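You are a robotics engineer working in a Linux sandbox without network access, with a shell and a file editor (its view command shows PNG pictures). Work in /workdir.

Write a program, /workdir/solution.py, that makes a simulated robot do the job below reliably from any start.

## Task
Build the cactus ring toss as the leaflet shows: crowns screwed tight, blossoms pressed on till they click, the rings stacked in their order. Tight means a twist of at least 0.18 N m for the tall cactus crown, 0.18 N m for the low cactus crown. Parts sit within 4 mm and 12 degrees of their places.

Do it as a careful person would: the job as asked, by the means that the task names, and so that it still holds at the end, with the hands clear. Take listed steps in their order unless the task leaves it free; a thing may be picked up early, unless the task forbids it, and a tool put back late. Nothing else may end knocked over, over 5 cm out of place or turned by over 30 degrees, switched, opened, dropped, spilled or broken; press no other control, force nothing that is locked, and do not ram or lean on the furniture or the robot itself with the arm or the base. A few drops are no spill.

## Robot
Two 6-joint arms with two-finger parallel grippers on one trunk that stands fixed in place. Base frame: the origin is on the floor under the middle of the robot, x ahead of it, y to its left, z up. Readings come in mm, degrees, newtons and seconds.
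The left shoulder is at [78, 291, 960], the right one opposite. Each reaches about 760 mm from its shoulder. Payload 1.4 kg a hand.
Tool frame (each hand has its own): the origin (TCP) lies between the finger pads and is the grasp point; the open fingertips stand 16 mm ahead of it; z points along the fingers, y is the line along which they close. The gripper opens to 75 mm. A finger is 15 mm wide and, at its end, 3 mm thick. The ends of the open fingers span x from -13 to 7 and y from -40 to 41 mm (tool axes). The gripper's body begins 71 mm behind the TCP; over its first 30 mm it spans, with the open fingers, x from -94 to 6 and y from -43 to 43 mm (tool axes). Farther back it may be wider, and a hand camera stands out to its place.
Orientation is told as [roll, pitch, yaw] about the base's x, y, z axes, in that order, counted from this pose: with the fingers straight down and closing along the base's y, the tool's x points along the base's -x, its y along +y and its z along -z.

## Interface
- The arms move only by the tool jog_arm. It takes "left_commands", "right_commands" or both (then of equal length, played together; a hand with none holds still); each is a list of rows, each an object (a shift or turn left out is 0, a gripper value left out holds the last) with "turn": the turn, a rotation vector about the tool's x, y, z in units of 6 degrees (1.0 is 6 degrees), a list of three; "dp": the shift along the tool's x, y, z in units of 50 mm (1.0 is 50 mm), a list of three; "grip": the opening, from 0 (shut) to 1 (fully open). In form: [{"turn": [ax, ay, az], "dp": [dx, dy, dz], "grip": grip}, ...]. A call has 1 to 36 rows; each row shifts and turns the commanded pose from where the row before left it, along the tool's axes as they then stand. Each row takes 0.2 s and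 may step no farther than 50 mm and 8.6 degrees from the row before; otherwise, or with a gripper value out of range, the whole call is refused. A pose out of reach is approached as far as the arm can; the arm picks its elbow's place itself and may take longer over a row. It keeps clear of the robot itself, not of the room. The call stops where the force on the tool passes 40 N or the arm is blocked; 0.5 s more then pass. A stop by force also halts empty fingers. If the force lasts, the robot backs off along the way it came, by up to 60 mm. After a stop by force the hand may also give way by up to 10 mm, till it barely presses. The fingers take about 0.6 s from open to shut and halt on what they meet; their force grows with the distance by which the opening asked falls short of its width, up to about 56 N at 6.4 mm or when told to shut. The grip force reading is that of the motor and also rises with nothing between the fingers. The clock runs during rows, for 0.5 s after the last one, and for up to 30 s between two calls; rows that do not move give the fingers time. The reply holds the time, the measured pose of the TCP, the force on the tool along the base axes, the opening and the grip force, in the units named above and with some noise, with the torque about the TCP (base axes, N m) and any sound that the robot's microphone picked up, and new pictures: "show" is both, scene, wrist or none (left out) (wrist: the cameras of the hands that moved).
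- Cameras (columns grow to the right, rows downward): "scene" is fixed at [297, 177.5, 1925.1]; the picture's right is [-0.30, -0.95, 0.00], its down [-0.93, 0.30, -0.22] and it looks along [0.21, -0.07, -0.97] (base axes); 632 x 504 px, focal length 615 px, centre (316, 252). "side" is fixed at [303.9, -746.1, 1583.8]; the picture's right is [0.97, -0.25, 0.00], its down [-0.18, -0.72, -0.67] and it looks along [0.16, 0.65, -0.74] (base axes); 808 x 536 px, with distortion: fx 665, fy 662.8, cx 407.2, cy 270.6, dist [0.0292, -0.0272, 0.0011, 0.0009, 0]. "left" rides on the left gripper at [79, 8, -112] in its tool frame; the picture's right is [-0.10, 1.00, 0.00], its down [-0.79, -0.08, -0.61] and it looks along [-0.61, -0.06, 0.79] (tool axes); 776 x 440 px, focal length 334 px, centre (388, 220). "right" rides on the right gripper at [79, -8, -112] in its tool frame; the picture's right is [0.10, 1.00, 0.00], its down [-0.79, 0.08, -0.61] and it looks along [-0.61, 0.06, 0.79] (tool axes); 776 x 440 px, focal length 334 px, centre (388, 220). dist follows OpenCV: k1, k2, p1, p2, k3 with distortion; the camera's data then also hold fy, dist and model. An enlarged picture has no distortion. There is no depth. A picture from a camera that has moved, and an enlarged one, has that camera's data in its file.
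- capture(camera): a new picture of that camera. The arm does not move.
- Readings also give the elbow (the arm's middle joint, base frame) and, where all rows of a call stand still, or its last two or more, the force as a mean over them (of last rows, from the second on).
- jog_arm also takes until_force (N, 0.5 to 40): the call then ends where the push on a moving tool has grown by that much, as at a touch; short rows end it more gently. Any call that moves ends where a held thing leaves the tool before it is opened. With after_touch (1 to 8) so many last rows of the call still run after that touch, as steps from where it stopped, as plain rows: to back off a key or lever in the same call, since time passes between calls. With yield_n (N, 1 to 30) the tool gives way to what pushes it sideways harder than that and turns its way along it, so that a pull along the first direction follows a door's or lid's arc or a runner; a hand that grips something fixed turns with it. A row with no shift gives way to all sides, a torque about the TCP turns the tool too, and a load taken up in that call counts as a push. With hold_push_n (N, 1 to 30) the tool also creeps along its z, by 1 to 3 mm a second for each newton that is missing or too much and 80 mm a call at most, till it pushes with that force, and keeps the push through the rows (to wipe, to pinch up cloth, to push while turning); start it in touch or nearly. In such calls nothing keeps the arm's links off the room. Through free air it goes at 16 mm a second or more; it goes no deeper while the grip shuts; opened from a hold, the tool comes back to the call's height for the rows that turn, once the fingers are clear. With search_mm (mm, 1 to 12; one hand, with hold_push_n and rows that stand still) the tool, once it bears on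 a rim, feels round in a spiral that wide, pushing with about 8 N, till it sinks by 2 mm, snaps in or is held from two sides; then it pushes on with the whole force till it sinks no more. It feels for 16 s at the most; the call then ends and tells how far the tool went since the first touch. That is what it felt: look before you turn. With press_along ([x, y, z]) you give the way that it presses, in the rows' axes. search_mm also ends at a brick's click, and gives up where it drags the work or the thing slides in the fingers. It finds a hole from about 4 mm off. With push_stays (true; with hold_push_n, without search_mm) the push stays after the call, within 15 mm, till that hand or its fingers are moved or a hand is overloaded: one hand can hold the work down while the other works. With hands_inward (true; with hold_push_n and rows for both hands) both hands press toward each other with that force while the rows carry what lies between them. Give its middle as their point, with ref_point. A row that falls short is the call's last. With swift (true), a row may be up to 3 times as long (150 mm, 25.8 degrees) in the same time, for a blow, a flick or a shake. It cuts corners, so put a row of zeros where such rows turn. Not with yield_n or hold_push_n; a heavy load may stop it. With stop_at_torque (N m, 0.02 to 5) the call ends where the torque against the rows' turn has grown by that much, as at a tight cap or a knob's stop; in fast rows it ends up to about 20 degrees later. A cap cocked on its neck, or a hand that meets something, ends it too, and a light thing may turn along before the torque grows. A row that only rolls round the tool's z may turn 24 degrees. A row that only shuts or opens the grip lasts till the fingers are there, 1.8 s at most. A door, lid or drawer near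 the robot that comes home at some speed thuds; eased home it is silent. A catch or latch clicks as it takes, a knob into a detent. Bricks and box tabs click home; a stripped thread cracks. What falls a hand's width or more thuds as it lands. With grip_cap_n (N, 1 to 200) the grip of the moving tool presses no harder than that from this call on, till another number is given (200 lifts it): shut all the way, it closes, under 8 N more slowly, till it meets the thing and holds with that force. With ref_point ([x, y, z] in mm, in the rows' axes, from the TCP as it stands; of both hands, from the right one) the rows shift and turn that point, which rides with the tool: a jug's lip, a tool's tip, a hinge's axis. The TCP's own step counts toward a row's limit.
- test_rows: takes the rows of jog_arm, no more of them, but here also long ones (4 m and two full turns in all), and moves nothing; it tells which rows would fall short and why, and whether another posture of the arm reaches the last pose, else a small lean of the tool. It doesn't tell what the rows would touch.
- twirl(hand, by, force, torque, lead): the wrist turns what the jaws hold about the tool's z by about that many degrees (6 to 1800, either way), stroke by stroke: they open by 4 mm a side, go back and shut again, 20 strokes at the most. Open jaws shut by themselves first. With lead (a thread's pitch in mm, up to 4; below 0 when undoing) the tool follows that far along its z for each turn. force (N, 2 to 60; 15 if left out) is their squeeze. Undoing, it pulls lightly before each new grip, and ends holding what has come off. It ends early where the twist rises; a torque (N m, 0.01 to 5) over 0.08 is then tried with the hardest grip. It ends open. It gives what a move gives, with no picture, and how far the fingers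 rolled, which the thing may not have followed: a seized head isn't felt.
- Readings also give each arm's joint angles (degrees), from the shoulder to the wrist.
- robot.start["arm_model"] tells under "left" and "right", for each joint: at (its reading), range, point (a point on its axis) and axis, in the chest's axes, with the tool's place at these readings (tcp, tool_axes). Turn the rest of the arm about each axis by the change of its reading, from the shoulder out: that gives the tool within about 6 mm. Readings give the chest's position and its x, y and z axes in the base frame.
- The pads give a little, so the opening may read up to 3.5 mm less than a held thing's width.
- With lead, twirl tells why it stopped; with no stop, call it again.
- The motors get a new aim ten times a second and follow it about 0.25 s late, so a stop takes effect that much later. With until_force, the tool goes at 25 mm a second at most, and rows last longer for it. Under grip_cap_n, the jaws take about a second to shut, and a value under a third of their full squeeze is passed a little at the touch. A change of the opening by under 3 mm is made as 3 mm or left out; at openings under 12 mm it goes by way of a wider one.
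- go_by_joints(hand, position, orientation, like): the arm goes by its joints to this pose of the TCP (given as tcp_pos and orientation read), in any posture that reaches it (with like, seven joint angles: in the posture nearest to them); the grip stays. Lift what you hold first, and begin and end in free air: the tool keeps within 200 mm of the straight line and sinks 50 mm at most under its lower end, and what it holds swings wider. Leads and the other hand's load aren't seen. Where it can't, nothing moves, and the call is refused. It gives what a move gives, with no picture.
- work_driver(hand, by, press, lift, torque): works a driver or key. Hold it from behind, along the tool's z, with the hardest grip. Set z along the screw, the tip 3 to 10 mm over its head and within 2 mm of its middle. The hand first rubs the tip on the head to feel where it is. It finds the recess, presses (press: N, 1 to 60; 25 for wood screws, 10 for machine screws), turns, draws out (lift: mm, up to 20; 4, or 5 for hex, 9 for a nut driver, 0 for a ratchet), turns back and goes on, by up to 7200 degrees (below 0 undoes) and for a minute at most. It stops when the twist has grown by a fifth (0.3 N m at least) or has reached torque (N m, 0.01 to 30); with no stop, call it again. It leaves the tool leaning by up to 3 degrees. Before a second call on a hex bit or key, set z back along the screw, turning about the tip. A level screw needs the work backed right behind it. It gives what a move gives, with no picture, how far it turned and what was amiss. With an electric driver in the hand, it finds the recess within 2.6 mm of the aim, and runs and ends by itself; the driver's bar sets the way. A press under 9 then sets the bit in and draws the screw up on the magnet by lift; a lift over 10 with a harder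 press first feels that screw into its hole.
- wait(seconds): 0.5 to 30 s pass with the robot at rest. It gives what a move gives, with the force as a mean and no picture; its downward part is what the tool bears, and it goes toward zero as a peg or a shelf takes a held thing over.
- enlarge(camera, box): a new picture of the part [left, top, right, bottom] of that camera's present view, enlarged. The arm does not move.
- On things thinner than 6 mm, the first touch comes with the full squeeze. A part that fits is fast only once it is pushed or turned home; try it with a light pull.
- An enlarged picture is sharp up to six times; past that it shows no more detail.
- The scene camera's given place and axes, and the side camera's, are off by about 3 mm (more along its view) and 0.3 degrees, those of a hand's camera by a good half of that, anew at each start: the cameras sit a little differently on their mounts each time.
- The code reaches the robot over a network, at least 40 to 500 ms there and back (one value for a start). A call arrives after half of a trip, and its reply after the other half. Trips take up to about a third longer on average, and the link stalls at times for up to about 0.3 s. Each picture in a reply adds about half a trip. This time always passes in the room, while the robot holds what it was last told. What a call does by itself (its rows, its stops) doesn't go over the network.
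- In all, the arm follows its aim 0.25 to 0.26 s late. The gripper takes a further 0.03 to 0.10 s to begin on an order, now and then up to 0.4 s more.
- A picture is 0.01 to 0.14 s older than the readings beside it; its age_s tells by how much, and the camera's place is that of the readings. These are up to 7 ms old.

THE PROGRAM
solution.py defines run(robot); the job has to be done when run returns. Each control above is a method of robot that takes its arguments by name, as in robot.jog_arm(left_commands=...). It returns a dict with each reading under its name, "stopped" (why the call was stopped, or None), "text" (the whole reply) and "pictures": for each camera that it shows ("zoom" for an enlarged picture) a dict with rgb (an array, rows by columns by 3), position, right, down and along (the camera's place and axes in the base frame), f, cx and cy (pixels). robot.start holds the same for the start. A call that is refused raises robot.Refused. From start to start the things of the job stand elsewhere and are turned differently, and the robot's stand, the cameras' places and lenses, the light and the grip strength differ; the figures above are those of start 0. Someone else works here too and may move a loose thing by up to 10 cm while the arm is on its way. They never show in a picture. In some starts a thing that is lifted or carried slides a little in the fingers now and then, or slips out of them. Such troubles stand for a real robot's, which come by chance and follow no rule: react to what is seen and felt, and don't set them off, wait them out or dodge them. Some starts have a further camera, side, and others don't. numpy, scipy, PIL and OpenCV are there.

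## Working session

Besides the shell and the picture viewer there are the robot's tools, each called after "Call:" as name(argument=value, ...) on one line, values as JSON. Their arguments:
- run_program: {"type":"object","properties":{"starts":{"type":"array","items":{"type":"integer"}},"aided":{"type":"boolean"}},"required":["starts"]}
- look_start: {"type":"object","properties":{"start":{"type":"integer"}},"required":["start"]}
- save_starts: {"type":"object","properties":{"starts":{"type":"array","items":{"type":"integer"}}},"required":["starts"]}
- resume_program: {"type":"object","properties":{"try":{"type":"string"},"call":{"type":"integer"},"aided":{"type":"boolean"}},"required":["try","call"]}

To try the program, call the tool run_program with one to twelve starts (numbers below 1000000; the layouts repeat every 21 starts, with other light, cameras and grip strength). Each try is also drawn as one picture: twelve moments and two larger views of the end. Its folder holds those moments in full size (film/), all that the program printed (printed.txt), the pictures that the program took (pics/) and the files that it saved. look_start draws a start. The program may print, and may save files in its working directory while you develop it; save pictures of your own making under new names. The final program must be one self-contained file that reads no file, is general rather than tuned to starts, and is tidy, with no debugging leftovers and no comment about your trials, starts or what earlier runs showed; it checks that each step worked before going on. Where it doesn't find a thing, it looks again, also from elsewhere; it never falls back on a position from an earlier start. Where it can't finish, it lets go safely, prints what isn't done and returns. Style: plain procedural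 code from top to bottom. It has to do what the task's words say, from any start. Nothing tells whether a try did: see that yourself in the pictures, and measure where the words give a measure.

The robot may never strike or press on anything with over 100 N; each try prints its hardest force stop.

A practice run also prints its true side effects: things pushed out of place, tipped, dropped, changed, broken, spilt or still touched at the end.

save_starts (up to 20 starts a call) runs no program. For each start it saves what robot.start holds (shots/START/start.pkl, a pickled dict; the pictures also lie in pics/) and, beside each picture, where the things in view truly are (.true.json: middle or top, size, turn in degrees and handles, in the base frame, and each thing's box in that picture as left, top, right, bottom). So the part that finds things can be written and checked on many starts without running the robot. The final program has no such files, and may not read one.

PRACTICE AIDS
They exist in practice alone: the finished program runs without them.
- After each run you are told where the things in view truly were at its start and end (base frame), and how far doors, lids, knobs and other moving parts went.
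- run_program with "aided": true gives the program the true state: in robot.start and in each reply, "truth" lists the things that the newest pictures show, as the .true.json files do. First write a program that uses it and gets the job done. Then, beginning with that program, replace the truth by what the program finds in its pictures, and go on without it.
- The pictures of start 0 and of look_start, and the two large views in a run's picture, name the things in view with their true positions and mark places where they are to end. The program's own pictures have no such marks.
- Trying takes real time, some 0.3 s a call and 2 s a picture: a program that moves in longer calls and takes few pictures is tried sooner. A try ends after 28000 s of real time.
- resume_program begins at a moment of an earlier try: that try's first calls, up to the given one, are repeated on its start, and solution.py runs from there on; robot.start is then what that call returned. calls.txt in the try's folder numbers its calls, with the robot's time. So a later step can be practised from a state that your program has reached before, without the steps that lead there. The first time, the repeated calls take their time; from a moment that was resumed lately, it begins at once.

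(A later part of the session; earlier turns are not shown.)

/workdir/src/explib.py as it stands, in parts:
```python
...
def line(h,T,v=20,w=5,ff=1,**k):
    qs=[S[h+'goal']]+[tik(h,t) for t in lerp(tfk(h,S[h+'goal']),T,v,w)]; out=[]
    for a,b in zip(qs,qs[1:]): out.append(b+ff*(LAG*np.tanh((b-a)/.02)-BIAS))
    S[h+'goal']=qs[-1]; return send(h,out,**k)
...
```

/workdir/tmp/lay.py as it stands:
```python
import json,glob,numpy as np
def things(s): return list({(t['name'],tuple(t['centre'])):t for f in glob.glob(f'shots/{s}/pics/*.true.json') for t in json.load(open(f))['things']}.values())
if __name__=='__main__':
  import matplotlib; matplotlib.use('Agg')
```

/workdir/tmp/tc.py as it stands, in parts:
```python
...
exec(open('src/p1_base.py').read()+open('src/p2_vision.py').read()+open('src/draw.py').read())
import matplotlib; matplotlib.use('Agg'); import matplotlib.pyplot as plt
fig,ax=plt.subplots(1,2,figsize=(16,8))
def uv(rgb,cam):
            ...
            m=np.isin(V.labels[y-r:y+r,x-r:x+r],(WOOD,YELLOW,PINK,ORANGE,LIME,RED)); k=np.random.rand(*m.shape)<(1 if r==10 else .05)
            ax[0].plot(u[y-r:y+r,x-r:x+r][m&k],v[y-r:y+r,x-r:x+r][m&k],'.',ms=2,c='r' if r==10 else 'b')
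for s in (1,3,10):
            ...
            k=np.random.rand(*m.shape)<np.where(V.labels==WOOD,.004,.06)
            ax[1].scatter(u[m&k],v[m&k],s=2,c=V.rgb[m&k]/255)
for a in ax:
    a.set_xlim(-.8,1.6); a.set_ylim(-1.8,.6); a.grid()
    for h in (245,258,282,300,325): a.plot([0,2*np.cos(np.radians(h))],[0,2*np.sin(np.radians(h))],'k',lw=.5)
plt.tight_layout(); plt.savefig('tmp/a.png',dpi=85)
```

View /workdir/tmp/a.png

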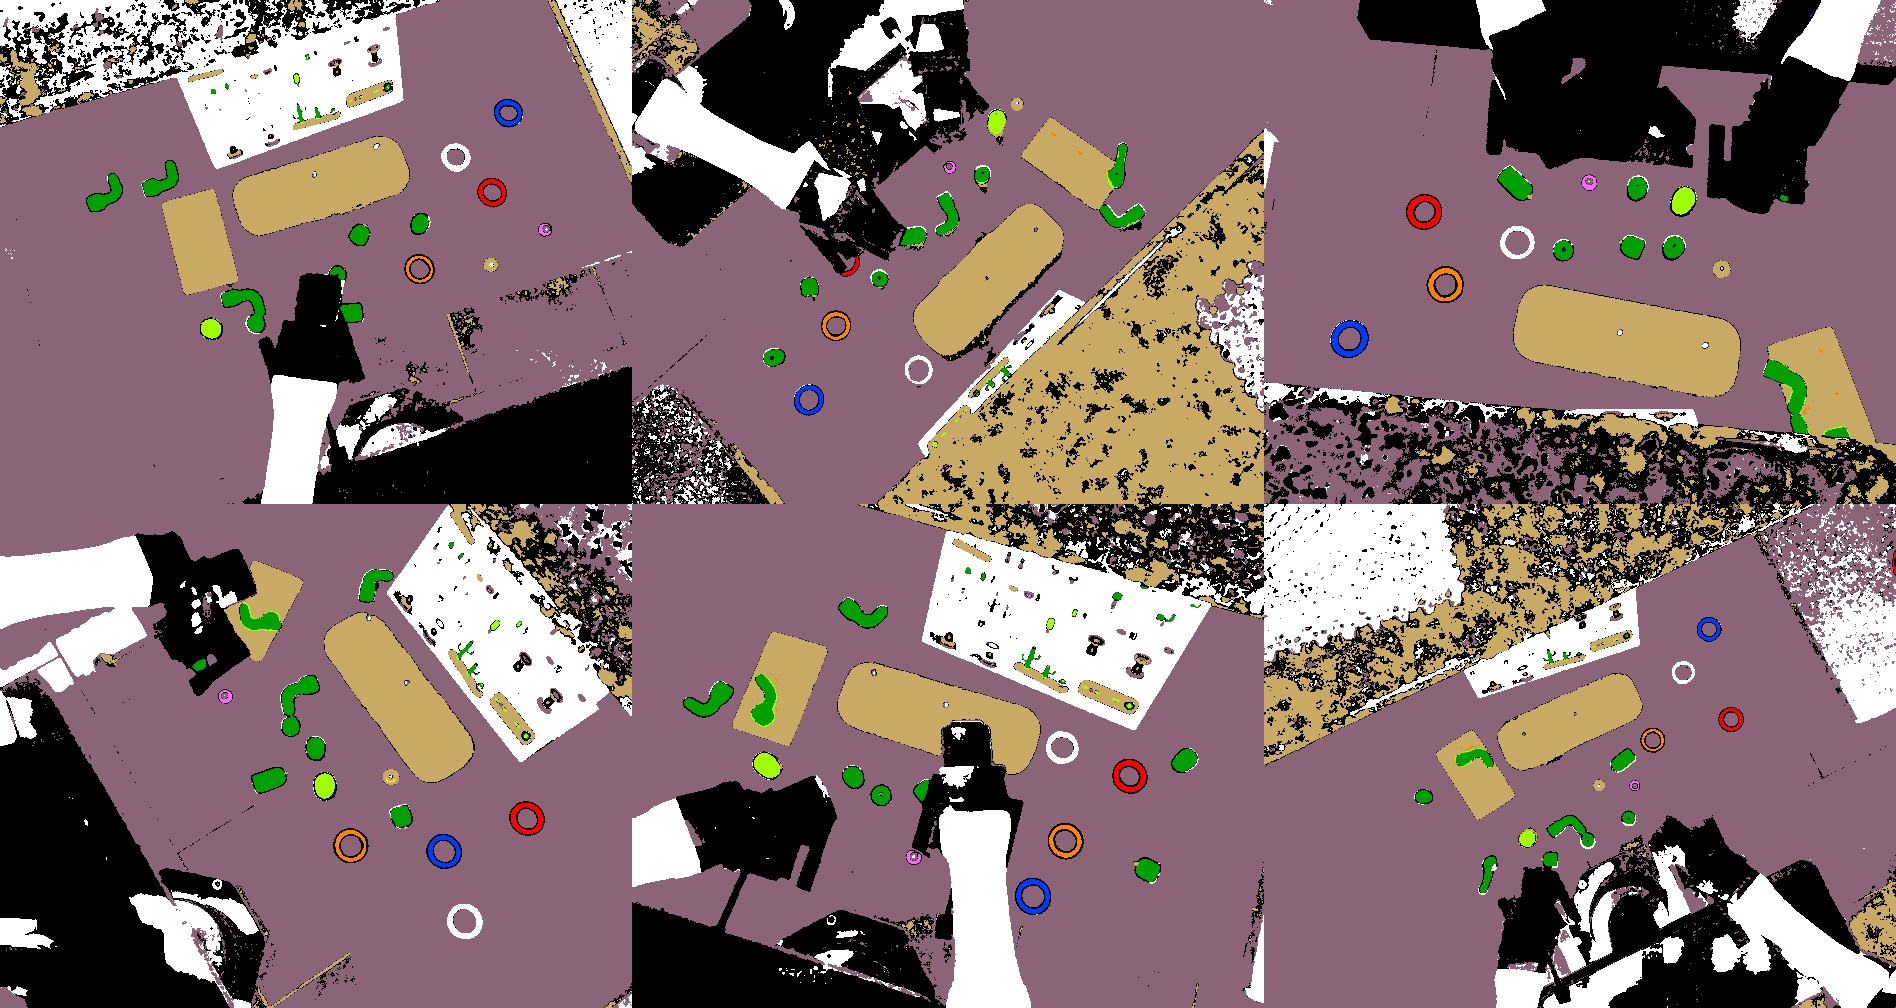

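```bash
cd /workdir; python - <<'E'
s=open('tmp/tc.py').read()
s=s.replace("import matplotlib; matplotlib.use('Agg'); import matplotlib.pyplot as plt\nfig,ax=plt.subplots(1,2,figsize=(16,8))","""ax=[np.full((600,600,3),255,'u1') for i in range(2)]
P=lambda u,v:(int((u+.8)*250),int((.6-v)*250))
def sc(a,u,v,c):
    for x,y,k in zip(u,v,np.broadcast_to(c,(len(u),3))): cv2.circle(a,P(x,y),1,tuple(int(i) for i in k),-1)""")
s=s.replace("ax[0].plot(u[y-r:y+r,x-r:x+r][m&k],v[y-r:y+r,x-r:x+r][m&k],'.',ms=2,c='r' if r==10 else 'b')","sc(ax[0],u[y-r:y+r,x-r:x+r][m&k],v[y-r:y+r,x-r:x+r][m&k],(0,0,255) if r==10 else (255,0,0))")
s=s.replace("ax[1].scatter(u[m&k],v[m&k],s=2,c=V.rgb[m&k]/255)","sc(ax[1],u[m&k],v[m&k],V.rgb[m&k][:,::-1])")
s=s.split("for a in ax:")[0]+"""for a in ax:
    for h in (245,258,270,282,300,325): cv2.line(a,P(0,0),P(2*np.cos(np.radians(h)),2*np.sin(np.radians(h))),(0,0,0))
    for r in (.25,.5,.75,1): cv2.circle(a,P(0,0),int(r*250),(0,0,0))
cv2.imwrite('tmp/a.png',np.hstack(ax))
"""
open('tmp/tc.py','w').write(s)
E
python tmp/tc.py
```

```text
(no output)
```

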